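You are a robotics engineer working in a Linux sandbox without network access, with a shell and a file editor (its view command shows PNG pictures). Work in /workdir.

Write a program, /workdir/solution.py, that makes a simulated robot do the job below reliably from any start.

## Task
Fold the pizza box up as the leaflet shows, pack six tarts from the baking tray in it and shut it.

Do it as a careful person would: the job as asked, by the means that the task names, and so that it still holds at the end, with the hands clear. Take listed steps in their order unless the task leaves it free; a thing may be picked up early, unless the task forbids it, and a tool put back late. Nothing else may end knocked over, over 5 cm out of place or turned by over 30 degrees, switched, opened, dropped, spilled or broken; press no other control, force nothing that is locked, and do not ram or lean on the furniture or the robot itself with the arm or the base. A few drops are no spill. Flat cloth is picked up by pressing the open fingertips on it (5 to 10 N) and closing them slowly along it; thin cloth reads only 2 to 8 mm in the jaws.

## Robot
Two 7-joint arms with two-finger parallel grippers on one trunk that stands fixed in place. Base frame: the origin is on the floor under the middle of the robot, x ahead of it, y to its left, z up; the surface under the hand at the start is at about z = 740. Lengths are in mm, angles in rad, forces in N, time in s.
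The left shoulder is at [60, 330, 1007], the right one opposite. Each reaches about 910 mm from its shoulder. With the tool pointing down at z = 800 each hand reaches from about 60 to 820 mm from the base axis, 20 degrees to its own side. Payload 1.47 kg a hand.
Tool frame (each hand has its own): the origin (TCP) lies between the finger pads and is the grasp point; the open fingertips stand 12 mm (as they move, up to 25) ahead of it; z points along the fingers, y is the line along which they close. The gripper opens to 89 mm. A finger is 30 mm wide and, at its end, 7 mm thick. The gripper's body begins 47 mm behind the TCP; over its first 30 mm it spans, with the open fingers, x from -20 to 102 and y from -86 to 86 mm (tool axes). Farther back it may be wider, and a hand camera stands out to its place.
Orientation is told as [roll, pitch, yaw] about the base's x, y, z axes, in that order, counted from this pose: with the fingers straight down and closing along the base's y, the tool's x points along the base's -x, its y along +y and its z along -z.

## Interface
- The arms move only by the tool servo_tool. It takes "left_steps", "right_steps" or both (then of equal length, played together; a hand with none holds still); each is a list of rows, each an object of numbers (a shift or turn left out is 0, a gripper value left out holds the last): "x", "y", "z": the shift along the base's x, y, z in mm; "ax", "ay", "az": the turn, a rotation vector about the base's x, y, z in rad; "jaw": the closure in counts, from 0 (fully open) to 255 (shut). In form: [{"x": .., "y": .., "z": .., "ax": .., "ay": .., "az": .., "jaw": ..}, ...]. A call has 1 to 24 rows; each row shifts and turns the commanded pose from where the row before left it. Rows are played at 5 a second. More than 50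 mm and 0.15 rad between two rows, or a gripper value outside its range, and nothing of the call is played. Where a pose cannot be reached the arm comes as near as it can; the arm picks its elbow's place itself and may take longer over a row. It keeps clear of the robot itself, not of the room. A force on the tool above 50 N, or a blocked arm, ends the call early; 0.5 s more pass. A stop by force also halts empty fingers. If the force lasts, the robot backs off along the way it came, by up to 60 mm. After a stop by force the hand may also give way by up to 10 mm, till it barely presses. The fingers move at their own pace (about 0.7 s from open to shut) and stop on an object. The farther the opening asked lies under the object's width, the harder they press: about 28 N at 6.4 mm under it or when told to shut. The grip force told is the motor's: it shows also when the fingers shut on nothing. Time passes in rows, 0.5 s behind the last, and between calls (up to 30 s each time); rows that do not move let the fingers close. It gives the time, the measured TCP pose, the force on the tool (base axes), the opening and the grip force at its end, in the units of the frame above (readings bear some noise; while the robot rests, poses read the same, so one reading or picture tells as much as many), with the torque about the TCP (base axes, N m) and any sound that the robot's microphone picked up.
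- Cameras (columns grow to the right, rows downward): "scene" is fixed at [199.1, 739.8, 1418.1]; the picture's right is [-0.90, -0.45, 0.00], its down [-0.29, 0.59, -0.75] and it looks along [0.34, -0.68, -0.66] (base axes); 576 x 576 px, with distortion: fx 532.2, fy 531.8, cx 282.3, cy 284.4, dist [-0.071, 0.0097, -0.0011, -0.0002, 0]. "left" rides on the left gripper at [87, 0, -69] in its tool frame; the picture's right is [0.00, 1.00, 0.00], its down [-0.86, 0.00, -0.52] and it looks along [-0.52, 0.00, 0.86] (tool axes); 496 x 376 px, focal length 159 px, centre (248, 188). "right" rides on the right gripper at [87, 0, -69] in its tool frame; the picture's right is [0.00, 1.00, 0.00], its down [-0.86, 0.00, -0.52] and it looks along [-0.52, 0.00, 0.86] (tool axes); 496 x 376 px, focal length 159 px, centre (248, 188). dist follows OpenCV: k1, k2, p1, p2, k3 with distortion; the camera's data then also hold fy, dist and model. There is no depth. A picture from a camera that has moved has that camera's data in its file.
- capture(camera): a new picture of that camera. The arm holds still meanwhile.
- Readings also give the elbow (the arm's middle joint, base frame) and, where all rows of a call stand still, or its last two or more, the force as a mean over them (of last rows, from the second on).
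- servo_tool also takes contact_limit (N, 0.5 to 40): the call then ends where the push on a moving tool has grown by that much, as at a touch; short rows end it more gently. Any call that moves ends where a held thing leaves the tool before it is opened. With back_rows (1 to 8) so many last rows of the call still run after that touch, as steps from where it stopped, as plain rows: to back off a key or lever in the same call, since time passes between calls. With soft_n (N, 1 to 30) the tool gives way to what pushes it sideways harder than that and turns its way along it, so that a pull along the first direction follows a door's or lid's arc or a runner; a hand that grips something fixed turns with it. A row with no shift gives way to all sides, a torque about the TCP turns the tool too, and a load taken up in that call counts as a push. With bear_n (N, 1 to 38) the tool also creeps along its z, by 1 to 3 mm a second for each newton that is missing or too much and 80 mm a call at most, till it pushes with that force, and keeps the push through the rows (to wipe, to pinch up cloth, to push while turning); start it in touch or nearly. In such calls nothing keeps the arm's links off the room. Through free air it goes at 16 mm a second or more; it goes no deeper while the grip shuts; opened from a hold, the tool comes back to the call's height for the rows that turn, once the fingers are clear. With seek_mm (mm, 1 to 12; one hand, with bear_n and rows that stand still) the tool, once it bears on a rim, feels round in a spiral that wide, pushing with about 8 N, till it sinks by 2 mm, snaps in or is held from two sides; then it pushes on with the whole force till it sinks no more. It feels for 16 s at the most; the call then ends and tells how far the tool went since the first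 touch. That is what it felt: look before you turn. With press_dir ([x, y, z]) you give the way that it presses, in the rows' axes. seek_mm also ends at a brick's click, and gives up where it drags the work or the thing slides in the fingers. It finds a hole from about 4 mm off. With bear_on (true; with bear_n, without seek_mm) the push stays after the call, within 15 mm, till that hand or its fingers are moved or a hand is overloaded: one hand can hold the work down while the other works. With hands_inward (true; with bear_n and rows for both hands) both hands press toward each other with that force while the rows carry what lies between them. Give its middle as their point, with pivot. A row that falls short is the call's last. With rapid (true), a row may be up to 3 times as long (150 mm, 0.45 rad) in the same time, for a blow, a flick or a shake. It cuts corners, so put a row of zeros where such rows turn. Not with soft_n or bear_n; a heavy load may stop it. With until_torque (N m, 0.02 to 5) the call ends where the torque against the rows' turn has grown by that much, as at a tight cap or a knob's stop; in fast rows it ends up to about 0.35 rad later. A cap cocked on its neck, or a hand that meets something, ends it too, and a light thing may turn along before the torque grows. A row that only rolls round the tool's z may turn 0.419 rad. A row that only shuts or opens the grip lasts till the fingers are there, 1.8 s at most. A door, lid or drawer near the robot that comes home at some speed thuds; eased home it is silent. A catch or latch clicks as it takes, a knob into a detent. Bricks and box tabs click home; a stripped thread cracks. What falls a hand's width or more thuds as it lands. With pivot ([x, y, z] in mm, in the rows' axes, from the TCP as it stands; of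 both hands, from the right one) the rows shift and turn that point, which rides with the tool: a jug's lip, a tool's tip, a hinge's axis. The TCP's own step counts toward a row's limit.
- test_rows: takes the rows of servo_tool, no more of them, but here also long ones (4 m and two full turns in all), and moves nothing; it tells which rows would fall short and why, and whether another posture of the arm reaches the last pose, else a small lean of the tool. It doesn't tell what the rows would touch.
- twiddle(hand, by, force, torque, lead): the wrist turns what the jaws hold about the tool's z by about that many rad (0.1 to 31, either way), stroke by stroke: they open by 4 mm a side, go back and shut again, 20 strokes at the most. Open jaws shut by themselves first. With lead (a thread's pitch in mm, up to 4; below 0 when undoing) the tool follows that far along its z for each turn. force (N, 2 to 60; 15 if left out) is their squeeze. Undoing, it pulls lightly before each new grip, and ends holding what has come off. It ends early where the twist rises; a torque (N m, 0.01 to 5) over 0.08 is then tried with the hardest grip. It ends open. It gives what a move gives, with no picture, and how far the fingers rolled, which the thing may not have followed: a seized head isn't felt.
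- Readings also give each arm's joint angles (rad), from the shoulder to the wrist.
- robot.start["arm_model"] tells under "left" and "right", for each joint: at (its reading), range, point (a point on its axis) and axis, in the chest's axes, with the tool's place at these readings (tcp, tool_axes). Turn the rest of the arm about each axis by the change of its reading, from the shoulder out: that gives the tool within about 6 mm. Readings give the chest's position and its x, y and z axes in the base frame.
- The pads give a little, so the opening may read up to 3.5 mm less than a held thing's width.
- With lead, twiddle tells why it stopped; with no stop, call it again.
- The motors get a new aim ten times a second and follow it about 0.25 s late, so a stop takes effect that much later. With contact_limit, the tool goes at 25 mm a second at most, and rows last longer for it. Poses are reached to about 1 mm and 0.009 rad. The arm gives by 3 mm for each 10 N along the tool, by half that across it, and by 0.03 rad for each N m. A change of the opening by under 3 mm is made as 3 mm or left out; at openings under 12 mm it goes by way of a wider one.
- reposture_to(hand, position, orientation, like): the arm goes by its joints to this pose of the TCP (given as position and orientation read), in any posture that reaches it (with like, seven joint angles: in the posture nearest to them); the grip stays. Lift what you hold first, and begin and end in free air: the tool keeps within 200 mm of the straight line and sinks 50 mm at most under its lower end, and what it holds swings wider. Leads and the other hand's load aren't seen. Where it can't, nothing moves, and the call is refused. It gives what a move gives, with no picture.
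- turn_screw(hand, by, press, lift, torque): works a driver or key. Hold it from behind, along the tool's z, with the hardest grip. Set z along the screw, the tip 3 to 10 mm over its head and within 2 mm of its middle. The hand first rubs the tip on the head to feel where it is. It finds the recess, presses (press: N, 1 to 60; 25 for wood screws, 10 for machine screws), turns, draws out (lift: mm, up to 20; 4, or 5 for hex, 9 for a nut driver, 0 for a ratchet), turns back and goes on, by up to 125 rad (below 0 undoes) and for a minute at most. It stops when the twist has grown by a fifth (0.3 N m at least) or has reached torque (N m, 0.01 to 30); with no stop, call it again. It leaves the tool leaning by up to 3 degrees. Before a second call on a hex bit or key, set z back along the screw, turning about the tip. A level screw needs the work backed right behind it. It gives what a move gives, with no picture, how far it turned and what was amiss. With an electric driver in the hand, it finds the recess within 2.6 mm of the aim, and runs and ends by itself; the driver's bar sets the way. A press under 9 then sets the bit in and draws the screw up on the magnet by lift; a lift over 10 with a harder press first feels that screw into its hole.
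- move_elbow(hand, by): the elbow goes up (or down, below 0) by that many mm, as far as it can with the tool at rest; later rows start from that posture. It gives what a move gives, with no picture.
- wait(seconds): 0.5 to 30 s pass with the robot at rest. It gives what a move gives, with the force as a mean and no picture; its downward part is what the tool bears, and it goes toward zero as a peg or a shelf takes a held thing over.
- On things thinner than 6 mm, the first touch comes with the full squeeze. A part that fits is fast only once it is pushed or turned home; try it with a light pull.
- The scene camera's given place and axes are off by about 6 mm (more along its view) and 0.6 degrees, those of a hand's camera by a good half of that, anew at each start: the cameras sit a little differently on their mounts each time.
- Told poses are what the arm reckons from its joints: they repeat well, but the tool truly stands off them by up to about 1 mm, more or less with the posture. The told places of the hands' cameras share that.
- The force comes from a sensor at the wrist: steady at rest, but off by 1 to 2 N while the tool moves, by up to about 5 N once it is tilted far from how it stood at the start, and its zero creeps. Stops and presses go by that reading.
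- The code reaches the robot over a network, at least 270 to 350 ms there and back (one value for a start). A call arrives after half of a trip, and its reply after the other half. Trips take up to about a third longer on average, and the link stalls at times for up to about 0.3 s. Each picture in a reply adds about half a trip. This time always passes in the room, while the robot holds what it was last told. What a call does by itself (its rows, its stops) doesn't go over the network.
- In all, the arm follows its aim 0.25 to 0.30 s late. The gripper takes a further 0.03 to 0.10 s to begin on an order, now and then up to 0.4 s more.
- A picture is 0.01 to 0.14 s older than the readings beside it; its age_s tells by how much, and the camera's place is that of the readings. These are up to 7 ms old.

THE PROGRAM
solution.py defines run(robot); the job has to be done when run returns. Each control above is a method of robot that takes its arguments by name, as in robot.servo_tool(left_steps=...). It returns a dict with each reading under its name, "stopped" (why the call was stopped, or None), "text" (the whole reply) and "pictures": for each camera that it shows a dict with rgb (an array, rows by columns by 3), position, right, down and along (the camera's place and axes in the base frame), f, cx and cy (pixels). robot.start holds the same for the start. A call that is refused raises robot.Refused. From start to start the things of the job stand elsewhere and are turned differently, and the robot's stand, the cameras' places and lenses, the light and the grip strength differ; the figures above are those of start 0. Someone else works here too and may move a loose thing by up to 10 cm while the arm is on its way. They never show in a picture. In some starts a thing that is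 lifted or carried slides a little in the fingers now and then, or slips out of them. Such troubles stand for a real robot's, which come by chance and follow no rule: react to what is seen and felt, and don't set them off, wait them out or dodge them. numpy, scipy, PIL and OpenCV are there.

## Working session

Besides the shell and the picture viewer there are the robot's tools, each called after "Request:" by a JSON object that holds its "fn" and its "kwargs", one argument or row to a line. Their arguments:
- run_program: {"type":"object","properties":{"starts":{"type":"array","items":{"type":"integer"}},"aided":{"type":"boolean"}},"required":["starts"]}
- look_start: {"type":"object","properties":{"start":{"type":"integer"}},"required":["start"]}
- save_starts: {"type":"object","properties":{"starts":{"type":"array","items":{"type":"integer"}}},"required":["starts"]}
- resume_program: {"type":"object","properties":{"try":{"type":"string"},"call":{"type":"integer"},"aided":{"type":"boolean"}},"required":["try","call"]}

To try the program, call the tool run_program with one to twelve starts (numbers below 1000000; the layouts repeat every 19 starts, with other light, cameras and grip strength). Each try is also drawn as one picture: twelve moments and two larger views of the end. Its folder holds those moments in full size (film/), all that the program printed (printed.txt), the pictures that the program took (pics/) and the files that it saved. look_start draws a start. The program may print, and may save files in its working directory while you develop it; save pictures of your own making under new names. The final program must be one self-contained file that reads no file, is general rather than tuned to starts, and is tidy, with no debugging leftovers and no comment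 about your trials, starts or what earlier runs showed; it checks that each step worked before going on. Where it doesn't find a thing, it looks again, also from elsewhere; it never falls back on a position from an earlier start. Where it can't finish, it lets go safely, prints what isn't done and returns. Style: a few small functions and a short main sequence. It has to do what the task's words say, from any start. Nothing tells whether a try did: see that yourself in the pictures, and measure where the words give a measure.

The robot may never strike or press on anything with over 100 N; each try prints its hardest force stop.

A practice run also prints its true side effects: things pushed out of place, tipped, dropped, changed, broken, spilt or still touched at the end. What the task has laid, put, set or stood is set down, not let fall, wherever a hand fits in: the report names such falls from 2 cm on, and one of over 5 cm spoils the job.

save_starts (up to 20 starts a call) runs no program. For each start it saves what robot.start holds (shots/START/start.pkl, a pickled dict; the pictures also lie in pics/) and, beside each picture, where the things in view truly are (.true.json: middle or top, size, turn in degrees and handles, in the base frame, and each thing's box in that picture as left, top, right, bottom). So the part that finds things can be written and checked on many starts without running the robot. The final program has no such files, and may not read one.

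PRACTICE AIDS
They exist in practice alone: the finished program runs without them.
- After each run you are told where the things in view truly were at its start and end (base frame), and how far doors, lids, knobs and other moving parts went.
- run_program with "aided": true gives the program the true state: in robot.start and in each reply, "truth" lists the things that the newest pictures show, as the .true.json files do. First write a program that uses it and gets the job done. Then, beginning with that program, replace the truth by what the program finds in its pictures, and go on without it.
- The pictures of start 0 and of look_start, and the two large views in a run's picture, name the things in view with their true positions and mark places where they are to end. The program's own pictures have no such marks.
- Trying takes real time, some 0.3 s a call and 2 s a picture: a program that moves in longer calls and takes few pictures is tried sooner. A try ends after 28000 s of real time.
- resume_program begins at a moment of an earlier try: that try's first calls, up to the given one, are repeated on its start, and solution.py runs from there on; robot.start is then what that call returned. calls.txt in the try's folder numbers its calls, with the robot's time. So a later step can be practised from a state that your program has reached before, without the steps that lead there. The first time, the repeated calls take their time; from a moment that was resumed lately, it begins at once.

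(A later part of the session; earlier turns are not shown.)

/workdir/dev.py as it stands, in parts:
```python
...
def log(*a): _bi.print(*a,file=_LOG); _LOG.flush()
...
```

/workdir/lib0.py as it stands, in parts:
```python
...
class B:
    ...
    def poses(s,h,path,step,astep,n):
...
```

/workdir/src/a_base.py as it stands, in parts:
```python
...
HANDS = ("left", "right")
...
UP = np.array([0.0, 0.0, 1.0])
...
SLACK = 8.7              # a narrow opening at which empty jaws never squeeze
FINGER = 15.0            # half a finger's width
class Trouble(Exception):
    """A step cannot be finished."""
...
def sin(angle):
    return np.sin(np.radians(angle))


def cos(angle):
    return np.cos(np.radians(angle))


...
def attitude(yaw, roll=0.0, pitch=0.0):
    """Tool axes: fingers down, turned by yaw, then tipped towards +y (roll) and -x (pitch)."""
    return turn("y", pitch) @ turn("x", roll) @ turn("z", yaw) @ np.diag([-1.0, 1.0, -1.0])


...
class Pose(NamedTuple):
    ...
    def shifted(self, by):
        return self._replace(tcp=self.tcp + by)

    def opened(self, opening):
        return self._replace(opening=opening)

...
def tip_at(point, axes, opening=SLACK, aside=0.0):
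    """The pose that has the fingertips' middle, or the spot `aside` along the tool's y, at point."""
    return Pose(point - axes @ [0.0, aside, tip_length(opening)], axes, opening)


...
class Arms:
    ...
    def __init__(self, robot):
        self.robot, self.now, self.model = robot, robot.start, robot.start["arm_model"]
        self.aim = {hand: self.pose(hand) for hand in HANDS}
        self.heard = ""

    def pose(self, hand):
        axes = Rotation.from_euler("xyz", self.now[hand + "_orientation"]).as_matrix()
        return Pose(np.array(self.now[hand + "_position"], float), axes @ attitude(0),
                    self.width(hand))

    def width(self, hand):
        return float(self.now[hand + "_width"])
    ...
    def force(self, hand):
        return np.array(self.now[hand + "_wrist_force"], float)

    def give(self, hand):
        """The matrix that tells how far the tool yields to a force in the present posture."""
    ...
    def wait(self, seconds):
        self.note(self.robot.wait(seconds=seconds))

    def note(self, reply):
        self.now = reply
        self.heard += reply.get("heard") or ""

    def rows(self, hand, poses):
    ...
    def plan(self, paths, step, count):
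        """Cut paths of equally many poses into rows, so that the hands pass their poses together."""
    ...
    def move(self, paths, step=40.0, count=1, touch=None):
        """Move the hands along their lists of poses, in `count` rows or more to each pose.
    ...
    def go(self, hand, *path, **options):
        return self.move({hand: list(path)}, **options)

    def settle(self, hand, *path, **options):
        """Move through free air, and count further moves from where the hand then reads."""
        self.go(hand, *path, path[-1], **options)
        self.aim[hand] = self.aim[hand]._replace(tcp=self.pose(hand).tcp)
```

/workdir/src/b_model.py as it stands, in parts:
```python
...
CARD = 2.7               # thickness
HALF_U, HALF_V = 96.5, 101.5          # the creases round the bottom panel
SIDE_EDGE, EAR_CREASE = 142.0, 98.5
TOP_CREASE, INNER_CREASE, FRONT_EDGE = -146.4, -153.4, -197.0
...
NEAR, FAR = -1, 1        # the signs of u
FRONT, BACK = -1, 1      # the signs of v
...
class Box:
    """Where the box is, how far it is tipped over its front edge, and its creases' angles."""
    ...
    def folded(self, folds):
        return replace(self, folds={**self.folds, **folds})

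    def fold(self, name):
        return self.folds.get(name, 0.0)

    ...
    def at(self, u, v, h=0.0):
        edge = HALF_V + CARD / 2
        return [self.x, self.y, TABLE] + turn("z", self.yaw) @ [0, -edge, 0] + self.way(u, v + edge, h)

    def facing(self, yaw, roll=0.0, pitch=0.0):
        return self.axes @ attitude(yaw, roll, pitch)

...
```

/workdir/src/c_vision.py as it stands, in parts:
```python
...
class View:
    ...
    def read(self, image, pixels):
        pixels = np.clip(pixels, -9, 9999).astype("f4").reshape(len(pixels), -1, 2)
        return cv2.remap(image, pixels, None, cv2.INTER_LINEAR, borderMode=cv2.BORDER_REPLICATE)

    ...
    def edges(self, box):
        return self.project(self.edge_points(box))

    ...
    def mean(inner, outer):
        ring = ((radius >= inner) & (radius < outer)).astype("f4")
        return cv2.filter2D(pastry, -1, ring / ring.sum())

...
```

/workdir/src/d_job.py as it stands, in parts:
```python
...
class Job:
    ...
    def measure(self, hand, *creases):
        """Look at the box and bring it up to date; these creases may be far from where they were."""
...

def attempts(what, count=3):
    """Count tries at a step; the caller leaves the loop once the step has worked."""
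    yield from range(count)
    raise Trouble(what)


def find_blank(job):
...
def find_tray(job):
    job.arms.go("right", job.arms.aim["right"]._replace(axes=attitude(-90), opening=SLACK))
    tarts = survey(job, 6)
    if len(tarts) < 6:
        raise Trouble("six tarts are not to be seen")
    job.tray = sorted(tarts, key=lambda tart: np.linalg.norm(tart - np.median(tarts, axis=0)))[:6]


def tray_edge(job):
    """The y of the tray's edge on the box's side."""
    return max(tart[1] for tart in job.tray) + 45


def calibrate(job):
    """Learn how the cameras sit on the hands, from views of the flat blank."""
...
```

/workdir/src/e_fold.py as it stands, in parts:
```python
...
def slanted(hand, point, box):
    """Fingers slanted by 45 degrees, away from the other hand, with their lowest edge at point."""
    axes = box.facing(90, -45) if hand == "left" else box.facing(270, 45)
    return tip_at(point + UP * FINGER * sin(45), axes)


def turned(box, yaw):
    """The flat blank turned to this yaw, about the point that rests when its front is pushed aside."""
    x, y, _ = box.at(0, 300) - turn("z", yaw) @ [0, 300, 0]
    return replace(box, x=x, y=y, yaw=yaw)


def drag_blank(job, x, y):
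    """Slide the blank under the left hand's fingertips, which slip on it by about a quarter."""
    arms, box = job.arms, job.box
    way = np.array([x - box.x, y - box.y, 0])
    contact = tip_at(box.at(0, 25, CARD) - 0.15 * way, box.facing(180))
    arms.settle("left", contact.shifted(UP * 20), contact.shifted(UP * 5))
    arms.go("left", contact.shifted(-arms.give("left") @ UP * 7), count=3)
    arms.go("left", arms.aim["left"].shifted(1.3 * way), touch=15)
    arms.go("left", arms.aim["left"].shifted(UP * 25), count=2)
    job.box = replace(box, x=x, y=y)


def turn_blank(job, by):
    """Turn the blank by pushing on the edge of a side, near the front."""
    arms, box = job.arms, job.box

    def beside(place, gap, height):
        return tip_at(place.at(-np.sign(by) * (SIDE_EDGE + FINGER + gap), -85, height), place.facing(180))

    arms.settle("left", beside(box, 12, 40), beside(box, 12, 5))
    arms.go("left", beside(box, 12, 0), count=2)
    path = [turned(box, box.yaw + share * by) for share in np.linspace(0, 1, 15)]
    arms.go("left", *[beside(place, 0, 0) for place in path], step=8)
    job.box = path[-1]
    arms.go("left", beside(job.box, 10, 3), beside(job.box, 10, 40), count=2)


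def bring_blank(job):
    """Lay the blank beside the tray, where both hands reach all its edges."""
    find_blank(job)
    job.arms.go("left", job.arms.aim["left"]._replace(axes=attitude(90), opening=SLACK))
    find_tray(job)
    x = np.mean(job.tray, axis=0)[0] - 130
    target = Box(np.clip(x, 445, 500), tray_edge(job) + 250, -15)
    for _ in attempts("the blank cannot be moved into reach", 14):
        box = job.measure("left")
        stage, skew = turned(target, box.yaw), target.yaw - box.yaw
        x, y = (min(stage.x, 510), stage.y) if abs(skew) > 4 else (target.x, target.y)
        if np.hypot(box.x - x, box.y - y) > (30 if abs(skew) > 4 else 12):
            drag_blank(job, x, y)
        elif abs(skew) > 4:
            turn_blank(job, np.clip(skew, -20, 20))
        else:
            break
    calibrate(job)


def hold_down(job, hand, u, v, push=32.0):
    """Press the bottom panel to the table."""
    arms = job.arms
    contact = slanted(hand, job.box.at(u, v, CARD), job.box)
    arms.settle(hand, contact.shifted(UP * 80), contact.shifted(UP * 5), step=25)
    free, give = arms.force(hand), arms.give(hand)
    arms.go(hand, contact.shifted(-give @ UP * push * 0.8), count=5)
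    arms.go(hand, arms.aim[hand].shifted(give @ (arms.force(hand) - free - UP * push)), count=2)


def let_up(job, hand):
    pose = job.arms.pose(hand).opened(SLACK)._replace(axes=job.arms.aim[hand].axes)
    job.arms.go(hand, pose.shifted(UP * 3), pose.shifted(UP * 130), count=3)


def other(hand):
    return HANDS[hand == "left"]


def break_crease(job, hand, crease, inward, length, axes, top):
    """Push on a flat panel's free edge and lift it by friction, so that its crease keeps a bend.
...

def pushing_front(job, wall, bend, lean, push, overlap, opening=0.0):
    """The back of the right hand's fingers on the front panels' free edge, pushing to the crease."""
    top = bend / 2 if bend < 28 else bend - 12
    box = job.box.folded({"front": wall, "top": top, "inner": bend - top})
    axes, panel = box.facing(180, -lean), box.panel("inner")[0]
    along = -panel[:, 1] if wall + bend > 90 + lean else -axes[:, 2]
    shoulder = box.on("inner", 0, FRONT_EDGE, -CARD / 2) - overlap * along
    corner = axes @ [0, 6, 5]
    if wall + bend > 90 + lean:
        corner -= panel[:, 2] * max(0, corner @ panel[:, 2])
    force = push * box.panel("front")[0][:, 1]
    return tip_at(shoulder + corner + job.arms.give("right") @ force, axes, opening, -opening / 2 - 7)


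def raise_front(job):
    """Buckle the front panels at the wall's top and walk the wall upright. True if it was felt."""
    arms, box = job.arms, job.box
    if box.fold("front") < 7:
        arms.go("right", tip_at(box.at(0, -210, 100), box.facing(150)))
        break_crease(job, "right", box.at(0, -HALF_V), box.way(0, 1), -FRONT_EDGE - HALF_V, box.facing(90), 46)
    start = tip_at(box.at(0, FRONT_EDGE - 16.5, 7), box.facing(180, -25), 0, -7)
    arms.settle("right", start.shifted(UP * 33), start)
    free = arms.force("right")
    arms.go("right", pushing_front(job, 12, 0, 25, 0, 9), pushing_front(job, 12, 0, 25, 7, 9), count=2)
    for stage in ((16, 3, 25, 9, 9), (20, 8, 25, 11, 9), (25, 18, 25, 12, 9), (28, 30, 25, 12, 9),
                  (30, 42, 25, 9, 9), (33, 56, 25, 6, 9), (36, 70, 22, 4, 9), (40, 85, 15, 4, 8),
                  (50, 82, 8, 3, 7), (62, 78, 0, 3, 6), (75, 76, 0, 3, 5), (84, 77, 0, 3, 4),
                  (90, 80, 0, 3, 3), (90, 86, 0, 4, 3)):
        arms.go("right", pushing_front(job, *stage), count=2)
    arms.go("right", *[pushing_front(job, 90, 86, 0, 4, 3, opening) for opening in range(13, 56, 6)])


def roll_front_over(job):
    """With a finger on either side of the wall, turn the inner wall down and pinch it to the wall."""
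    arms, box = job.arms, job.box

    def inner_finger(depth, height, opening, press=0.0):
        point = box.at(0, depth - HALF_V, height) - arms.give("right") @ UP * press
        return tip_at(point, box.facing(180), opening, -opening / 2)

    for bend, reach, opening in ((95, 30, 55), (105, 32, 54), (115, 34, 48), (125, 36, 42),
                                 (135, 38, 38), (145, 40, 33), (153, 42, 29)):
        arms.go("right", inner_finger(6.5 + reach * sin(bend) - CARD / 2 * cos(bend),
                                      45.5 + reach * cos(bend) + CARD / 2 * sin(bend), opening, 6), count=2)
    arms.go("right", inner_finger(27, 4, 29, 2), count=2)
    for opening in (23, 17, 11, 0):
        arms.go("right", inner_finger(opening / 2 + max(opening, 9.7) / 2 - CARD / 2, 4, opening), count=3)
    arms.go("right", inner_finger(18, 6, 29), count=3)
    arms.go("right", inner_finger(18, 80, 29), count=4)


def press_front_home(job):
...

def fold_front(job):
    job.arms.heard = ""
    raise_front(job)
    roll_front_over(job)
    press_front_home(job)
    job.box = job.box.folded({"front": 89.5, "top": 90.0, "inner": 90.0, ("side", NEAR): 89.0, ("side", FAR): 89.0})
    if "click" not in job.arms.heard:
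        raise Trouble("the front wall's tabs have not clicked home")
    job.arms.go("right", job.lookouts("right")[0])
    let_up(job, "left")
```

Request:
{"fn": "resume_program", "kwargs": {
  "try": "059_start0",
  "call": 35,
  "aided": true
}}

```text
start 0: the program ran to its end; ended at 103 s after 23 calls; force stops 0; side effects: pizza box is still touched; pizza box left side is still touched; picture: runs/061_start0/film.png
truly, at the start (base frame, mm): pizza box middle [590.0, 131.0, 741.0], turned 0.0 degrees; tart middle [659.0, -205.0, 754.0], turned 14.0 degrees; pizza box inside top [590.0, 132.0, 743.0], turned 0.0 degrees; tart middle [661.0, -122.0, 754.0], turned -43.0 degrees; tart middle [493.0, -118.0, 754.0], turned 89.0 degrees; tart middle [577.0, -120.0, 754.0], turned -157.0 degrees; tart middle [491.0, -201.0, 754.0], turned 146.0 degrees; tart middle [575.0, -203.0, 754.0], turned -100.0 degrees; pizza box left side middle [471.0, 130.0, 741.0], turned to 0.0 degrees (shut 90.0, open 0.0); baking tray middle [576.0, -162.0, 744.0], turned 89.0 degrees; pizza box left front ear middle [472.0, 3.0, 741.0], turned to -0.0 degrees (shut 90.0, open 0.0); pizza box left back ear middle [471.0, 254.0, 741.0], turned to 0.0 degrees (shut 90.0, open 0.0); rinse arm middle [655.0, -360.0, 762.0], turned 0.0 degrees; wash nozzle middle [545.0, -515.0, 764.0], turned -90.0 degrees; wash arm middle [655.0, -435.0, 764.0], turned 0.0 degrees; pizza box front wall middle [591.0, 6.0, 741.0], turned to -0.0 degrees (shut 90.0, open 0.0)
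truly, at the end (base frame, mm): pizza box middle [451.0, 174.0, 741.0], turned -16.0 degrees; tart middle [659.0, -205.0, 754.0], turned 14.0 degrees; pizza box inside top [452.0, 176.0, 743.0], turned -16.0 degrees; tart middle [661.0, -122.0, 754.0], turned -43.0 degrees; tart middle [577.0, -120.0, 754.0], turned -157.0 degrees; tart middle [575.0, -203.0, 754.0], turned -100.0 degrees; pizza box left side middle [363.0, 199.0, 764.0], turned to 102.3 degrees (shut 90.0, open 0.0); pizza box front wall middle [417.0, 54.0, 742.0], turned to 0.3 degrees (shut 90.0, open 0.0); pizza box left back ear middle [397.0, 318.0, 763.0], turned to 0.1 degrees (shut 90.0, open 0.0); pizza box wall top middle [410.0, 30.0, 742.0], turned to 0.0 degrees (shut 90.0, open 0.0); pizza box right side middle [566.0, 142.0, 742.0], turned to 0.1 degrees (shut 90.0, open 0.0); pizza box inner wall middle [403.0, 5.0, 742.0], turned to -0.0 degrees (shut 90.0, open 0.0); pizza box left front ear middle [328.0, 77.0, 763.0], turned to 0.0 degrees (shut 90.0, open 0.0); pizza box right front ear middle [531.0, 20.0, 742.0], turned to 0.1 degrees (shut 90.0, open 0.0); pizza box back wall middle [485.0, 294.0, 741.0], turned to 0.0 degrees (shut 90.0, open 0.0); pizza box right back ear middle [599.0, 261.0, 742.0], turned to 0.2 degrees (shut 90.0, open 0.0)
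truly, parts that move: pizza box left side turns from 90 (shut) to 0 (open) degrees: 0 at the start, 0 to 102.3 on the way, 102.3 at the end; pizza box left front ear turns from 90 (shut) to 0 (open) degrees: -0 at the start, -0 to -0 on the way, 0 at the end; pizza box left back ear turns from 90 (shut) to 0 (open) degrees: 0 at the start, 0 to 0.1 on the way, 0.1 at the end; pizza box front wall turns from 90 (shut) to 0 (open) degrees: -0 at the start, -0 to 0.3 on the way, 0.3 at the end; pizza box inner wall turns from 90 (shut) to 0 (open) degrees: 0 at the start, 0 to 0 on the way, -0 at the end; pizza box wall top turns from 90 (shut) to 0 (open) degrees: 0 at the start, 0 to 0 on the way, 0 at the end; pizza box right front ear turns from 90 (shut) to 0 (open) degrees: -0 at the start, -0 to 0.1 on the way, 0.1 at the end; pizza box back wall turns from 90 (shut) to 0 (open) degrees: -0 at the start, -0 to -0 on the way, 0 at the end
```

```bash
cd /workdir; W=220 ./lg | tail -28
```

```text
41  R 447,116,770 F-2,-3,34 w7.9    
42  L 442,308,890 F1,0,0 w9.2    
43 cap left    
   MEAS left 448.6,174.1,y-14.4  err 0.6 1.1 0.6  q0.85
44  L 291,214,770 F0,0,0 w9.2    
45  L 290,214,764 F-1,2,6 w9.2    
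46  L 296,212,764 F-10,3,7 w9.2 R 446,117,770 F6,-4,33 w9.2    
47  L 313,208,800 F-14,6,9 w9.2    LS=51 box=449,173,741,y-15,t0
48  L 288,214,767 F0,0,0 w9.2 R 447,117,770 F-2,-1,33 w8.5    LS=22
give [[0.62, -0.14, 0.26], [-0.14, 0.41, -0.13], [0.26, -0.13, 0.37]] [[1.0, -0.35, 0.28], [-0.35, 0.81, 0.3], [0.28, 0.3, 0.77]]
49  L 299,211,767 F-1,0,0 w9.2 R 447,117,770 F-2,-2,34 w8.5    
50  L 303,210,776 F-3,2,-1 w9.2 R 447,117,770 F-2,-1,33 w8.5    LS=34
51  L 310,208,784 F-8,2,1 w9.2 R 447,117,770 F-1,-2,34 w8.5    LS=47
52  L 322,209,793 F-6,-2,0 w9.2 R 447,117,770 F-1,-1,33 w8.5    LS=65
53  L 334,216,796 F-5,-2,0 w9.5 R 447,117,769 F0,0,33 w7.9    LS=78 box=450,174,741,y-15,t0
54  L 348,228,800 F-6,-2,0 w9.5 R 448,117,769 F0,0,32 w7.9    LS=90
55  L 359,240,798 F-6,-2,1 w9.5 R 448,117,770 F1,1,32 w7.9    LS=102 box=451,174,741,y-16,t0
=== FAIL     ~~~~^^^^^
  File "solution.py", line 785, in fold_sides
    roll_side(job, crease, inward, 19 + 2 * attempt)
    ~~~~~~~~~^^^^^^^^^^^^^^^^^^^^^^^^^^^^^^^^^^^^^^^
  File "solution.py", line 1277, in roll_side
    raise Trouble('x')
<run_path>.Trouble: x

56 cap left    
57 cap right    
58 cap scene    
```

```bash
cd /workdir; ./lg 059 6 | head -8; cat > tmp/x1.py <<'E'
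def exp(job):
    find_blank(job)
    job.arms.go("left", job.arms.aim["left"]._replace(axes=attitude(90), opening=SLACK))
    arms=job.arms
    for N,step,mode,way in ((5,10,0,(50,0,0)),(7,30,0,(-50,0,0)),(5,30,0,(50,0,0)),(7,10,0,(-50,0,0)),(3,5,0,(50,0,0)),(5,10,0,(-50,0,0)),(6,10,1,(50,0,0)),(6,10,1,(-50,0,0)),(5,10,0,(0,50,0)),(5,10,0,(0,-50,0))):
        box=job.measure('left'); way=np.array(way,float); log('TRY',N,step,mode,way)
        contact = tip_at(box.at(0, 25, CARD) - 0.15 * way, box.facing(180))
        arms.settle("left", contact.shifted(UP * 20), contact.shifted(UP * 5))
        arms.go("left", contact.shifted(-arms.give("left") @ UP * N), count=3)
        try:
            if mode:
                ps=arms.plan({'left':[arms.aim['left'].shifted(way)]},step,1)['left']
                arms.note(job.robot.servo_tool(left_steps=arms.rows('left',ps),bear_n=N)); arms.aim['left']=arms.pose('left')
            else: arms.go("left", arms.aim["left"].shifted(way), step=step)
        except Trouble as e: log('TROUBLE')
        arms.go("left", arms.aim["left"].shifted(UP * 25), count=2)
        job.box = replace(box, x=box.x+way[0]*.7, y=box.y+way[1]*.7)
STEPS=(('x',exp),)
E
./mk "$(cat tmp/x1.py)"
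```

```text
/workdir/runs/059_start6
=== STEP 0 bring the blank into reach call 0
   CAL 474.3,270.8,y39.6  q0.98 [array([-0. ,  1.8, -3.3, -0. , -0.1, -0.1])]
1  L 403,227,1045 F0,0,0 w8.8    T(678,34,754) T(511,20,754) T(602,-55,754) T(518,-63,754) T(595,27,754) T(686,-48,754) box=474,272,742,y39,t0
2  R 446,-123,1003 F0,0,0 w9.2    
3  R 560,-149,969 F0,0,0 w9.2    
4 cap right    
5  R 553,36,969 F0,0,0 w9.2    
```

Request:
{"fn": "run_program", "kwargs": {
  "starts": [6],
  "aided": true
}}

```text
start 6: the program ran to its end; ended at 105 s after 61 calls; force stops 0; side effects: none; picture: runs/062_start6/film.png
truly, at the start (base frame, mm): pizza box middle [474.0, 272.0, 742.0], turned 39.0 degrees; tart middle [678.0, 34.0, 754.0], turned -37.0 degrees; pizza box inside top [473.0, 273.0, 743.0], turned 39.0 degrees; tart middle [511.0, 20.0, 754.0], turned 95.0 degrees; tart middle [602.0, -55.0, 754.0], turned -94.0 degrees; tart middle [518.0, -63.0, 754.0], turned 152.0 degrees; tart middle [595.0, 27.0, 754.0], turned -151.0 degrees; tart middle [686.0, -48.0, 754.0], turned 20.0 degrees; rinse arm middle [605.0, -210.0, 762.0], turned 0.0 degrees; pizza box left side middle [381.0, 196.0, 742.0], turned to 0.0 degrees (shut 90.0, open 0.0); baking tray middle [598.0, -14.0, 744.0], turned 95.0 degrees; pizza box left back ear middle [303.0, 292.0, 742.0], turned to 0.0 degrees (shut 90.0, open 0.0); wash arm middle [605.0, -285.0, 764.0], turned 0.0 degrees; pizza box back wall middle [395.0, 368.0, 741.0], turned to -0.0 degrees (shut 90.0, open 0.0); pizza box left front ear middle [462.0, 99.0, 742.0], turned to 0.0 degrees (shut 90.0, open 0.0); pizza box front wall middle [552.0, 176.0, 741.0], turned to -0.0 degrees (shut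 90.0, open 0.0)
truly, at the end (base frame, mm): pizza box middle [469.0, 268.0, 741.0], turned 41.0 degrees; tart middle [678.0, 33.0, 754.0], turned -37.0 degrees; pizza box inside top [468.0, 270.0, 743.0], turned 41.0 degrees; tart middle [511.0, 18.0, 754.0], turned 95.0 degrees; tart middle [602.0, -57.0, 754.0], turned -94.0 degrees; tart middle [519.0, -64.0, 754.0], turned 152.0 degrees; tart middle [595.0, 26.0, 754.0], turned -151.0 degrees; tart middle [686.0, -49.0, 754.0], turned 20.0 degrees; pizza box back wall middle [387.0, 362.0, 742.0], turned to 0.0 degrees (shut 90.0, open 0.0); pizza box left side middle [380.0, 190.0, 742.0], turned to 0.2 degrees (shut 90.0, open 0.0); pizza box right side middle [559.0, 347.0, 742.0], turned to 0.3 degrees (shut 90.0, open 0.0); pizza box front wall middle [551.0, 175.0, 742.0], turned to 0.0 degrees (shut 90.0, open 0.0); pizza box left back ear middle [298.0, 283.0, 742.0], turned to 0.2 degrees (shut 90.0, open 0.0); pizza box right back ear middle [477.0, 440.0, 742.0], turned to 0.3 degrees (shut 90.0, open 0.0); pizza box wall top middle [568.0, 156.0, 742.0], turned to 0.1 degrees (shut 90.0, open 0.0); pizza box left front ear middle [463.0, 95.0, 742.0], turned to 0.2 degrees (shut 90.0, open 0.0)
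truly, parts that move: pizza box left side turns from 90 (shut) to 0 (open) degrees: 0 at the start, 0 to 0.2 on the way, 0.2 at the end; pizza box left back ear turns from 90 (shut) to 0 (open) degrees: 0 at the start, 0 to 0.2 on the way, 0.2 at the end; pizza box back wall turns from 90 (shut) to 0 (open) degrees: -0 at the start, -0 to -0 on the way, 0 at the end; pizza box left front ear turns from 90 (shut) to 0 (open) degrees: 0 at the start, 0 to 0.2 on the way, 0.2 at the end; pizza box front wall turns from 90 (shut) to 0 (open) degrees: -0 at the start, -0 to 0.2 on the way, 0 at the end; pizza box lid turns from 90 (shut) to 0 (open) degrees: 0 at the start, 0 to 0 on the way, -0 at the end; pizza box left lid wing turns from 90 (shut) to 0 (open) degrees: 0 at the start, 0 to 0.1 on the way, 0 at the end; pizza box right back ear turns from 90 (shut) to 0 (open) degrees: 0 at the start, 0 to 0.3 on the way, 0.3 at the end
```

```bash
cd /workdir; W=120 ./lg | grep -v -e cap -e MEAS | grep -e TRY -e box= -e TROUBLE -e STOP -e FAIL
```

```text
TRY 5 10 0 [50.  0.  0.]
5  L 448,294,768 F-0,0,6 w8.8    box=474,272,741,y39,t0
6  L 496,294,768 F-4,0,8 w9.2    box=500,276,741,y40,t0
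TRY 7 30 0 [-50.   0.   0.]
12  L 440,298,768 F3,1,8 w9.2    box=474,272,741,y39,t0
13  L 437,298,789 F0,0,0 w8.8    box=473,272,742,y39,t0
TRY 5 30 0 [50.  0.  0.]
17  L 446,295,768 F-3,0,8 w8.8    box=473,272,741,y39,t0
18  L 497,295,768 F-3,0,8 w9.2    box=493,274,741,y40,t0
TRY 7 10 0 [-50.   0.   0.]
24  L 434,296,768 F4,1,8 w9.2    box=462,271,741,y39,t0
25  L 430,296,788 F0,0,0 w8.8    box=461,271,741,y39,t0
TRY 3 5 0 [50.  0.  0.]
30  L 484,293,768 F-4,0,9 w9.2    box=496,274,741,y40,t0
TRY 5 10 0 [-50.   0.   0.]
36  L 438,296,768 F2,2,7 w8.8    box=469,271,741,y40,t0
TRY 6 10 1 [50.  0.  0.]
42  L 490,292,768 F-4,-1,9 w9.2    box=492,272,741,y41,t0
TRY 6 10 1 [-50.   0.   0.]
48  L 433,294,768 F2,0,4 w8.8    box=465,270,741,y41,t0
49  L 429,294,790 F0,0,0 w8.8    box=464,270,741,y41,t0
TRY 5 10 0 [ 0. 50.  0.]
53  L 445,283,768 F-4,-1,8 w8.8    box=465,270,741,y41,t0
54  L 445,333,768 F-1,-4,8 w9.2    box=471,296,741,y42,t0
TRY 5 10 0 [  0. -50.   0.]
60  L 452,277,768 F0,5,8 w9.2    box=469,268,741,y41,t0
```

```bash
cd /workdir; cp -r src tmp/src_060; python3 - <<'E'
import re
def sub(path, old, new):
    s=open(path).read()
    assert s.count(old)==1, (path, s.count(old), old[:60])
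    open(path,'w').write(s.replace(old,new))
A,D,E,F='src/a_base.py','src/d_job.py','src/e_fold.py','src/f_lid.py'
sub(A,'''            self.aim = {hand: self.pose(hand) for hand in HANDS}
            if "held thing left" not in stop:
                if touch:
                    return False
                raise Trouble("a move was stopped: " + stop)
            plan = self.plan(rest, 40.0, 1)
''','''            self.aim = {hand: self.pose(hand) for hand in HANDS}
            if "held thing left" in stop:
                plan = self.plan(rest, 40.0, 1)
            elif touch:
                self.move({hand: poses[:1] for hand, poses in rest.items() if hand not in paths})
                return False
            else:
                raise Trouble("a move was stopped: " + stop)
''')
s=open(E).read()
a=s.index('def drag_blank'); b=s.index('def turn_blank')
s=s[:a]+'''def drag_blank(job, x, y):
    """Slide the blank towards a place under the left hand's fingertips, which slip on it by a third."""
    arms, box = job.arms, job.box
    way = np.array([x - box.x, y - box.y, 0])
    way *= min(1, 120 / np.linalg.norm(way))
    contact = tip_at(box.at(0, 25, CARD) - 0.3 * way, box.facing(180))
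    arms.settle("left", contact.shifted(UP * 20), contact.shifted(UP * 5))
    arms.go("left", contact.shifted(-arms.give("left") @ UP * 7), count=3)
    arms.go("left", arms.aim["left"].shifted(1.5 * way), step=12)
    arms.go("left", arms.aim["left"].shifted(UP * 25), count=2)
    job.box = replace(box, x=box.x + way[0], y=box.y + way[1])


'''+s[b:]
a=s.index('def bring_blank'); b=s.index('def pushing_front')
s=s[:a]+'''def bring_blank(job):
    """Lay the blank beside the tray, where both hands reach all its edges."""
    find_blank(job)
    job.arms.go("left", job.arms.aim["left"]._replace(axes=attitude(90), opening=SLACK))
    find_tray(job)
    x = np.mean(job.tray, axis=0)[0] - 130
    target = Box(np.clip(x, 445, 500), tray_edge(job) + 250, -15)
    for _ in attempts("the blank cannot be moved into reach", 24):
        box = job.measure("left")
        stage, skew = turned(target, box.yaw), target.yaw - box.yaw
        x, y = (min(stage.x, 515), stage.y) if abs(skew) > 4 else (target.x, target.y)
        if np.hypot(box.x - x, box.y - y) > (30 if abs(skew) > 4 else 14):
            drag_blank(job, x, y)
        elif abs(skew) > 4:
            turn_blank(job, np.clip(skew, -20, 20))
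        else:
            break
    calibrate(job)


# ------------------------------------------------------------------------ sides and ears

def hold_down(job, hand, push=32.0):
    """Press the bottom panel to the table with this hand, and look at it with the other."""
    arms = job.arms
    if job.holder != hand:
        let_up(job)
        stand_back(job, other(hand))
        box = job.measure(hand)
        contact = slanted(hand, box.at(0, 10, CARD) if hand == "left" else box.at(15, -35, CARD), box)
        arms.settle(hand, contact.shifted(UP * 80), contact.shifted(UP * 5), step=25)
        free, give = arms.force(hand), arms.give(hand)
        arms.go(hand, contact.shifted(-give @ UP * push * 0.8), count=5)
        arms.go(hand, arms.aim[hand].shifted(give @ (arms.force(hand) - free - UP * push)), count=2)
        job.holder = hand
    job.measure(other(hand))


def let_up(job):
    """Take away the hand that presses the box down."""
    hand, job.holder = job.holder, None
    if hand:
        pose = job.arms.aim[hand]._replace(tcp=job.arms.pose(hand).tcp)
        job.arms.go(hand, pose.shifted(UP * 3), pose.shifted(UP * 130), count=3)


def stand_back(job, hand):
    """Leave the room over the box's bottom to the other hand."""
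    job.arms.go(hand, tip_at(job.box.at(-20, 210 if hand == "left" else -200, 130), job.box.facing(180)))


def break_side(job, crease, inward, push=16.5, lift=6.4):
    """Push on a flat side's free edge and lift it by friction, so that its crease keeps a bend.

    Returns the point of the crease as it was felt.
    """
    arms, length, hold = job.arms, SIDE_EDGE - HALF_U, job.arms.aim["right"]

    def at(distance, height, force=np.zeros(3)):
        point = crease - inward * (distance + FINGER) + UP * height
        return tip_at(point + arms.give("left") @ force, job.box.facing(180))

    arms.settle("left", at(length + 6, 90), at(length + 6, 15), at(length + 6, 5))
    arms.go("left", at(length + 5, 0, -UP * 3), count=2)
    arms.move({"left": [at(length, 0, inward * push * 0.7 - UP * 6)],
               "right": [hold.shifted(-arms.give("right") @ inward * push * 0.4)]}, count=4)
    crease = arms.pose("left").opened(SLACK).tip + inward * (length + FINGER)
    path = [at(length, 0, inward * push - UP * 3)]
    for angle in np.r_[0:20:3, 22:51:4]:
        along, normal = inward * cos(angle) - UP * sin(angle), inward * sin(angle) + UP * cos(angle)
        path.append(at(length * cos(angle), length * sin(angle),
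                       push * along + lift * min(1, angle / 15) * normal))
    arms.go("left", *path)
    arms.move({"left": [at(length + 8, 27), at(length + 8, 3)], "right": [hold, hold]}, count=3)
    return crease


def roll_side(job, crease, inward, push):
    """Get under a side that stands off the table and bend it well past upright."""
    arms, box, give = job.arms, job.box, job.arms.give("left")

    def at(distance, height, v, push=6.0, press=0.0):
        point = crease - inward * (distance + FINGER) + UP * height + box.way(0, v)
        return tip_at(point + give @ (inward * push - UP * press), box.facing(180))

    def against(angle, v):
        return at(33 * cos(angle) + CARD / 2 * sin(angle), CARD / 2 * (1 - cos(angle)) + 33 * sin(angle),
                  v, 7.5 * sin(angle), -7.5 * cos(angle))

    free = arms.force("left")
    if not arms.go("left", at(43, 3, 0, 1), at(37, 13, 0, 3), at(30, 22, 0, 5), at(20, 30, 0), at(10, 33, 10),
                   touch=20):
        raise Trouble("a side wall jams on the fingers")
    arms.go("left", against(90, 28), against(105, 45), *[against(angle, 55) for angle in (120, 135, 145, 152)])
    for _ in range(3):
        felt = np.linalg.norm(arms.force("left") - free)
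        arms.go("left", arms.aim["left"].shifted(give @ (0.5 * inward - UP) * np.clip(push - felt, -5, 5)), count=2)
    arms.wait(10)
    arms.go("left", at(-22, 30, 55), at(-5, 38, 55), at(20, 45, 55), at(25, 90, 55), step=15)


def fold_side(job, su):
    name = ("side", su)
    for attempt in attempts("a side wall does not stay up", 4):
        box = job.measure("left", name)
        if box.fold(name) > 80:
            return
        crease, inward = box.at(su * HALF_U, 0), box.way(-su, 0)
        if box.fold(name) < 15:
            crease = break_side(job, crease, inward)
        else:
            start = tip_at(box.at(su * (SIDE_EDGE + 8 + FINGER), 0, 3), box.facing(180))
            job.arms.settle("left", start.shifted(UP * 90), start)
        roll_side(job, crease, inward, 19 + 2 * attempt)
        job.box = box.folded({name: 88.0, ("ear", su, FRONT): -15.0, ("ear", su, BACK): -15.0})


def fold_sides(job):
    hold_down(job, "right")
    for su in (NEAR, FAR):
        fold_side(job, su)


def fold_ear(job, hand, su, sv):
    """Sweep an ear round its upright crease with the shut fingers."""
    arms, name = job.arms, ("ear", su, sv)

    def at(angle, height=10.0):
        clear = 11 * abs(sin(angle)) + FINGER * abs(cos(angle)) + CARD / 2
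        along, inward = 30 * cos(angle) + clear * sin(angle), 30 * sin(angle) - clear * cos(angle)
        return tip_at(job.box.at(su * (HALF_U - inward), sv * (EAR_CREASE + along), height), job.box.facing(180))

    for _ in attempts("an ear does not stay folded in", 4):
        if job.box.fold(name) > 60:
            return
        hold_down(job, other(hand))
        arms.settle(hand, at(-60, 80), at(-60, 55))
        if arms.go(hand, *[at(angle) for angle in np.linspace(-60, 152, 15)], touch=8):
            arms.wait(5)
            arms.go(hand, at(130), at(100), at(80), at(65), step=20)
            job.box = job.box.folded({name: 88.0})
        arms.go(hand, arms.aim[hand].shifted(UP * 70), step=20)
        job.measure(hand, name)


def fold_ears(job):
    for hand, sv in (("left", BACK), ("right", FRONT)):
        for su in (FAR, NEAR):
            fold_ear(job, hand, su, sv)


# ------------------------------------------------------------------------------- the front

def lift_front(job):
    """Lift the front panels' edge by friction, lean the fingers under it and bend the wall's crease.

    True if the panels were felt to the end.
    """
    arms, box = job.arms, job.box
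    edge, inward = box.at(0, FRONT_EDGE), box.way(0, 1)

    def at(depth, height, lean=0.0, push=0.0, press=0.0):
        axes = box.facing(270, lean)
        corner = edge + inward * depth + UP * height + arms.give("right") @ (inward * push - UP * press)
        return tip_at(corner - axes[:, 0] * FINGER, axes)

    arms.settle("right", at(-6, 90), at(-6, 15), at(-6, 5))
    free = arms.force("right")
    arms.go("right", at(-5, 0, press=3), count=2)
    arms.go("right", at(0, 0, 0, 6, 5), count=4)
    edge = arms.pose("right").opened(SLACK).tip + inward * FINGER
    arms.go("right", *[at(*stage) for stage in (
        (0, 0, 0, 9, 3), (0, 4, 0, 9), (0.5, 8, 6, 9), (1, 12, 17, 9), (2, 16, 30, 9), (9, 18, 30, 9),
        (17, 28, 30, 9), (27, 44, 30, 7), (41, 59, 30, 5))], count=2)
    felt = (free - arms.force("right")) @ inward
    arms.go("right", at(10, 35, 30), at(-20, 30, 20), at(-25, 50), count=2)
    return felt > 2.5


'''+s[b:]
a=s.index('def raise_front'); b=s.index('def roll_front_over')
s=s[:a]+'''def buckle_front(job):
    """Push the lifted front panels endwise, so that they bend at the wall's top. True if it was felt."""
    arms, box = job.arms, job.box
    start = tip_at(box.at(0, FRONT_EDGE - 16.5, 7), box.facing(180, -25), 0, -7)
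    arms.settle("right", start.shifted(UP * 33 - box.way(0, 10)), start)
    free = arms.force("right")
    arms.go("right", *[pushing_front(job, *stage) for stage in (
        (12, 0, 25, 0, 9), (12, 0, 25, 7, 9), (16, 3, 25, 9, 9), (20, 8, 25, 11, 9), (25, 18, 25, 12, 9),
        (28, 30, 25, 12, 9), (30, 42, 25, 9, 9), (33, 56, 25, 6, 9), (36, 70, 22, 4, 9))], count=2)
    return (free - arms.force("right")) @ box.way(0, 1) > 1.5


def raise_front(job):
    """Walk the buckled wall upright, and open the jaws so that one finger comes to its outside."""
    arms = job.arms
    arms.go("right", *[pushing_front(job, *stage) for stage in (
        (40, 85, 15, 4, 8), (50, 82, 8, 3, 7), (62, 78, 0, 3, 6), (75, 76, 0, 3, 5), (84, 77, 0, 3, 4),
        (90, 80, 0, 3, 3), (90, 86, 0, 4, 3))], count=2)
    arms.go("right", *[pushing_front(job, 90, 86, 0, 4, 3, opening) for opening in range(13, 56, 6)])


'''+s[b:]
a=s.index('def fold_front')
s=s[:a]+'''def fold_front(job):
    arms, buckled = job.arms, job.box.fold("front") > 40
    hold_down(job, "left")
    for _ in attempts("the front wall does not lock", 5):
        if not (buckled or lift_front(job)):
            continue
        buckled = buckle_front(job) or buckled
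        if buckled:
            job.box = job.box.folded({"front": 65.0, "top": 55.0})
            raise_front(job)
            roll_front_over(job)
            press_front_home(job)
        stand_back(job, "right")
        if arms.heard.count("click") >= 2:
            break
    job.box = job.box.folded({"front": 89.5, "top": 90.0, "inner": 90.0, ("side", NEAR): 89.0, ("side", FAR): 89.0})
    let_up(job)
'''
open(E,'w').write(s)
sub(D,'''def attempts(what''','''def other(hand):
    return HANDS[hand == "left"]


def attempts(what''')
E
./mk "STOP=4"
```

```text
(no output)
```

Request:
{"fn": "run_program", "kwargs": {
  "starts": [7],
  "aided": true
}}

```text
start 7: the program ran to its end; ended at 151 s after 76 calls; force stops 1, the hardest at 50 N; side effects: pizza box is still touched; picture: runs/063_start7/film.png
truly, at the start (base frame, mm): pizza box middle [576.0, 196.0, 741.0], turned -3.0 degrees; tart middle [712.0, -80.0, 754.0], turned -157.0 degrees; pizza box inside top [576.0, 198.0, 743.0], turned -3.0 degrees; tart middle [628.0, -79.0, 754.0], turned 89.0 degrees; tart middle [796.0, -81.0, 754.0], turned -43.0 degrees; tart middle [711.0, -163.0, 754.0], turned -100.0 degrees; tart middle [795.0, -164.0, 754.0], turned 14.0 degrees; tart middle [627.0, -162.0, 754.0], turned 146.0 degrees; pizza box left side middle [457.0, 203.0, 741.0], turned to 0.0 degrees (shut 90.0, open 0.0); pizza box left front ear middle [449.0, 77.0, 741.0], turned to -0.0 degrees (shut 90.0, open 0.0); pizza box left back ear middle [465.0, 327.0, 741.0], turned to 0.0 degrees (shut 90.0, open 0.0); rinse arm middle [705.0, -310.0, 762.0], turned 0.0 degrees; pizza box inner wall middle [565.0, 21.0, 741.0], turned to 0.0 degrees (shut 90.0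, open 0.0); baking tray middle [711.0, -121.0, 744.0], turned 89.0 degrees; wash nozzle middle [595.0, -465.0, 764.0], turned -90.0 degrees; pizza box front wall middle [568.0, 72.0, 741.0], turned to -0.0 degrees (shut 90.0, open 0.0)
truly, at the end (base frame, mm): pizza box middle [505.0, 213.0, 741.0], turned -15.0 degrees; pizza box inside top [506.0, 215.0, 743.0], turned -15.0 degrees; tart middle [711.0, -163.0, 754.0], turned -100.0 degrees; tart middle [795.0, -164.0, 754.0], turned 14.0 degrees; pizza box right side middle [621.0, 183.0, 742.0], turned to 0.0 degrees (shut 90.0, open 0.0); pizza box front wall middle [474.0, 93.0, 742.0], turned to 0.8 degrees (shut 90.0, open 0.0); pizza box wall top middle [467.0, 68.0, 742.0], turned to -0.0 degrees (shut 90.0, open 0.0); pizza box inner wall middle [461.0, 43.0, 742.0], turned to -0.0 degrees (shut 90.0, open 0.0); pizza box left side middle [411.0, 238.0, 764.0], turned to 87.2 degrees (shut 90.0, open 0.0); pizza box right front ear middle [588.0, 60.0, 742.0], turned to 0.0 degrees (shut 90.0, open 0.0); pizza box right back ear middle [652.0, 302.0, 742.0], turned to 0.3 degrees (shut 90.0, open 0.0); pizza box left front ear middle [373.0, 117.0, 764.0], turned to -13.0 degrees (shut 90.0, open 0.0); pizza box back wall middle [537.0, 333.0, 741.0], turned to 0.0 degrees (shut 90.0, open 0.0); pizza box left back ear middle [437.0, 358.0, 764.0], turned to -13.0 degrees (shut 90.0, open 0.0); pizza box right lid wing middle [674.0, 424.0, 742.0], turned to 0.1 degrees (shut 90.0, open 0.0); pizza box lid middle [567.0, 448.0, 741.0], turned to -0.0 degrees (shut 90.0, open 0.0)
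truly, parts that move: pizza box left side turns from 90 (shut) to 0 (open) degrees: 0 at the start, 0 to 146.6 on the way, 87.2 at the end; pizza box left front ear turns from 90 (shut) to 0 (open) degrees: -0 at the start, -27.9 to -0 on the way, -13 at the end; pizza box left back ear turns from 90 (shut) to 0 (open) degrees: 0 at the start, -27.9 to 0.2 on the way, -13 at the end; pizza box inner wall turns from 90 (shut) to 0 (open) degrees: 0 at the start, 0 to 0 on the way, -0 at the end; pizza box front wall turns from 90 (shut) to 0 (open) degrees: -0 at the start, -0 to 0.8 on the way, 0.8 at the end; pizza box wall top turns from 90 (shut) to 0 (open) degrees: 0 at the start, 0 to 0 on the way, -0 at the end; pizza box right front ear turns from 90 (shut) to 0 (open) degrees: -0 at the start, -0 to -0 on the way, 0 at the end; pizza box back wall turns from 90 (shut) to 0 (open) degrees: -0 at the start, -0 to 0.1 on the way, 0 at the end
```

```bash
cd /workdir; W=130 ./lg | sed -n '/STEP 1/,$p' | grep -v cap
```

```text
=== STEP 1 fold the sides up call 43
44  L 533,419,895 F0,0,0 w7.7    
45  R 438,113,889 F0,0,0 w9.3    
   MEAS right 504.2,211.4,y-13.7  err 0.2 -0.6 0.3  q0.88
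47  R 505,156,775 F0,0,0 w9.3    
48  R 504,155,770 F0,-3,27 w9.3    
49  R 504,154,770 F-2,-1,33 w9.3    
50  L 495,347,889 F0,0,0 w7.7    
   MEAS left 504.3,211.5,y-13.7  err 0.3 -0.5 0.3  q0.85
52  L 495,347,890 F0,0,0 w7.7    
   MEAS left 504.6,211.5,y-13.7  err 0.6 -0.5 0.3 ('side', -1)=1 q0.86
54  L 345,249,769 F0,0,0 w8.0    
55  L 346,250,765 F-2,0,5 w7.7    
56  L 353,249,765 F-8,3,4 w7.7 R 502,155,770 F3,-4,35 w9.0    
57  L 370,246,801 F-13,3,7 w7.7    LS=52 box=505,212,741,y-14,t0
58  L 345,251,768 F0,0,0 w8.0 R 503,155,770 F-2,0,32 w8.3    LS=23
59  L 391,250,799 F-5,-1,0 w8.0    LS=80
60  L 437,284,787 F-8,-1,13 w8.3    LB=-9 LF=-9 LS=140 box=509,213,741,y-16,t0
61  L 438,284,786 F-7,-1,11 w8.3    LB=-16 LF=-16 LS=142
62  L 438,284,785 F-7,-1,12 w8.3    LB=-20 LF=-20 LS=144
63  L 439,284,784 F-7,-1,14 w8.3    LB=-25 LF=-25 LS=146
64 wait    LB=-28 LF=-28
65  L 389,298,857 F0,0,0 w7.7    LB=-13 LF=-13 LS=87
66  L 497,348,890 F0,0,0 w7.7    
   MEAS left 509.1,212.3,y-15.7  err 0.1 -0.7 0.3 ('side', -1)=84 q0.85
68  L 506,348,889 F0,0,0 w7.7    
   MEAS left 509.0,212.4,y-15.7  err -0.0 -0.6 0.3 ('side', 1)=-1 q0.85
70  L 666,169,770 F0,0,0 w8.0    
71  L 665,169,765 F0,0,5 w7.7    
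72  L 659,170,765 F7,-2,10 w7.7 R 507,155,770 F-4,5,30 w8.3    
73  L 654,172,776 F0,0,-1 w7.7 STOP row 11 (right): force on tool passed its li   box=505,213,741,y-15,t0
=== FAIL     ~~~~~~~^^^^^^^^^^^^^^^
  File "solution.py", line 189, in go
    return self.move({hand: list(path)}, **options)
           ~~~~~~~~~^^^^^^^^^^^^^^^^^^^^^^^^^^^^^^^
  File "solution.py", line 180, in move
    raise Trouble("a move was stopped: " + stop)
<run_path>.Trouble: a move was stopped: stopped in row 11 (right hand): the force on the tool passed its limit at 50 N (the readin
```

```bash
cd /workdir; cat > tmp/x1.py <<'E'
def exp(job):
    arms=job.arms; stand_back(job,'left'); box=job.measure('right')
    global log
    L=log; 
    for name,axes,aside,lift,op in (('45',box.facing(270,45),0,FINGER*sin(45),SLACK),('55',box.facing(270,55),0,FINGER*sin(55),SLACK),('45w',box.facing(270,45),0,FINGER*sin(45),40),('0',box.facing(180),0,0,SLACK),('cham40',box.facing(180,40),7,0,0),('cham50',box.facing(180,50),13,-3.2,0)):
        contact=tip_at(box.at(15,-35,CARD)+UP*lift,axes,op,aside)
        log=lambda *a:None
        arms.settle('right',contact.shifted(UP*60),contact.shifted(UP*6),step=25)
        give=arms.give('right'); o=[]
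        try:
            for f in (3,10,17,24,30,35,40,44):
                arms.go('right',contact.shifted(-give@UP*f),count=3)
                o.append('%.0f:%.2f'%(arms.force('right')[2],arms.pose('right').tcp[2]-contact.tcp[2]))
        except Trouble: o.append('STOP')
        arms.go('right',contact.shifted(UP*5),contact.shifted(UP*60),count=3)
        L('EXP',name,*o)
    log=L
STEPS=(STEPS[0],('x',exp))
E
./mk "RESUME=('063_start7',1)" "$(cat tmp/x1.py)"
```

```text
(no output)
```

Request:
{"fn": "resume_program", "kwargs": {
  "try": "063_start7",
  "call": 43,
  "aided": true
}}

```text
start 7: the program ran to its end; ended at 187 s after 62 calls; force stops 0; side effects: none; picture: runs/064_start7/film.png
truly, at the start (base frame, mm): pizza box middle [576.0, 196.0, 741.0], turned -3.0 degrees; tart middle [712.0, -80.0, 754.0], turned -157.0 degrees; pizza box inside top [576.0, 198.0, 743.0], turned -3.0 degrees; tart middle [628.0, -79.0, 754.0], turned 89.0 degrees; tart middle [796.0, -81.0, 754.0], turned -43.0 degrees; tart middle [711.0, -163.0, 754.0], turned -100.0 degrees; tart middle [795.0, -164.0, 754.0], turned 14.0 degrees; tart middle [627.0, -162.0, 754.0], turned 146.0 degrees; pizza box left side middle [457.0, 203.0, 741.0], turned to 0.0 degrees (shut 90.0, open 0.0); pizza box left front ear middle [449.0, 77.0, 741.0], turned to -0.0 degrees (shut 90.0, open 0.0); pizza box left back ear middle [465.0, 327.0, 741.0], turned to 0.0 degrees (shut 90.0, open 0.0); rinse arm middle [705.0, -310.0, 762.0], turned 0.0 degrees; pizza box inner wall middle [565.0, 21.0, 741.0], turned to 0.0 degrees (shut 90.0, open 0.0); baking tray middle [711.0, -121.0, 744.0], turned 89.0 degrees; wash nozzle middle [595.0, -465.0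, 764.0], turned -90.0 degrees; pizza box front wall middle [568.0, 72.0, 741.0], turned to -0.0 degrees (shut 90.0, open 0.0)
truly, at the end (base frame, mm): pizza box middle [504.0, 212.0, 742.0], turned -14.0 degrees; tart middle [712.0, -80.0, 754.0], turned -157.0 degrees; pizza box inside top [504.0, 213.0, 743.0], turned -14.0 degrees; tart middle [628.0, -79.0, 754.0], turned 89.0 degrees; tart middle [796.0, -81.0, 754.0], turned -43.0 degrees; tart middle [711.0, -163.0, 754.0], turned -100.0 degrees; tart middle [795.0, -164.0, 754.0], turned 14.0 degrees; tart middle [627.0, -162.0, 754.0], turned 146.0 degrees; pizza box front wall middle [474.0, 91.0, 742.0], turned to 0.0 degrees (shut 90.0, open 0.0); pizza box wall top middle [468.0, 66.0, 742.0], turned to -0.0 degrees (shut 90.0, open 0.0); pizza box right side middle [620.0, 183.0, 742.0], turned to 0.1 degrees (shut 90.0, open 0.0); pizza box inner wall middle [462.0, 41.0, 742.0], turned to -0.0 degrees (shut 90.0, open 0.0); pizza box right front ear middle [589.0, 60.0, 742.0], turned to 0.1 degrees (shut 90.0, open 0.0); pizza box lid middle [562.0, 448.0, 741.0], turned to 0.0 degrees (shut 90.0, open 0.0); pizza box left side middle [388.0, 240.0, 742.0], turned to 0.2 degrees (shut 90.0, open 0.0); pizza box back wall middle [533.0, 332.0, 741.0], turned to -0.0 degrees (shut 90.0, open 0.0)
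truly, parts that move: pizza box left side turns from 90 (shut) to 0 (open) degrees: 0 at the start, 0 to 0.2 on the way, 0.2 at the end; pizza box left front ear turns from 90 (shut) to 0 (open) degrees: -0 at the start, -0 to -0 on the way, 0 at the end; pizza box left back ear turns from 90 (shut) to 0 (open) degrees: 0 at the start, 0 to 0.2 on the way, 0.2 at the end; pizza box inner wall turns from 90 (shut) to 0 (open) degrees: 0 at the start, 0 to 0 on the way, -0 at the end; pizza box front wall turns from 90 (shut) to 0 (open) degrees: -0 at the start, -0 to -0 on the way, 0 at the end; pizza box wall top turns from 90 (shut) to 0 (open) degrees: 0 at the start, 0 to 0 on the way, -0 at the end; pizza box right front ear turns from 90 (shut) to 0 (open) degrees: -0 at the start, -0 to 0.1 on the way, 0.1 at the end; pizza box back wall turns from 90 (shut) to 0 (open) degrees: -0 at the start, -0 to -0 on the way, -0 at the end
```

```bash
cd /workdir; ./lg | grep -e EXP -e FAIL -e Error
```

```text
EXP 45 5:0.43 12:0.13 18:-0.07 25:-0.37 31:-0.57 37:-0.67 42:-0.87 46:-0.97
EXP 55 4:0.14 10:-0.16 18:-0.56 24:-0.76 30:-0.86 36:-1.06 41:-1.06 45:-1.16
EXP 45w 4:0.17 12:-0.13 18:-0.33 25:-0.63 31:-0.83 36:-1.03 42:-0.83 46:-1.03
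EXP 0 4:0.80 11:0.70 18:-0.00 24:-0.10 30:-0.00 36:-0.10 40:-0.20 46:-0.40
EXP cham40 3:-1.11 10:-1.61 16:-1.91 24:-2.01 30:-2.11 34:-2.31 STOP
EXP cham50 2:-1.59 9:-1.69 17:-1.89 26:-1.69 32:-1.79 38:-1.89 STOP
```

```bash
cd /workdir; cat > tmp/x1.py <<'E'
def exp(job):
    arms=job.arms; stand_back(job,'left')
    global log
    L=log; 
    for name,roll,op,f in (('45',45,SLACK,33),('45',45,SLACK,25),('45',45,SLACK,18),('45w',45,50,33),('0',0,SLACK,33),('60',60,SLACK,33)):
        log=lambda *a:None; o=[]
        for way in ((1,0),(-1,0),(0,1),(0,-1)):
            box=job.measure('right') if way[0]==1 else job.box
            contact=tip_at(box.at(15,-35,CARD)+UP*FINGER*sin(roll),box.facing(270,roll),op)
            arms.settle('right',contact.shifted(UP*30),contact.shifted(UP*6),step=25)
            give=arms.give('right'); p=contact.shifted(-give@UP*f); w=box.way(*way)
            try:
                arms.go('right',p,count=4); q=arms.pose('right').tcp
                for k in (8,16,24):
                    arms.go('right',p.shifted(give@w*k*f/33+w*(k-8)/2),count=4)
                    o.append('%s %.0f/%.0f d%.1f'%(way if k==8 else '',arms.force('right')@w,arms.force('right')[2],(arms.pose('right').tcp-q)@w))
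            except Trouble: o.append('STOP')
            p=arms.pose('right').opened(op)._replace(axes=contact.axes)
            arms.go('right',p.shifted(UP*3),p.shifted(UP*30),count=3)
        L('EXP',name,f,*o)
    log=L
STEPS=(STEPS[0],('x',exp))
E
./mk "RESUME=('063_start7',1)" "$(cat tmp/x1.py)"
```

```text
(no output)
```

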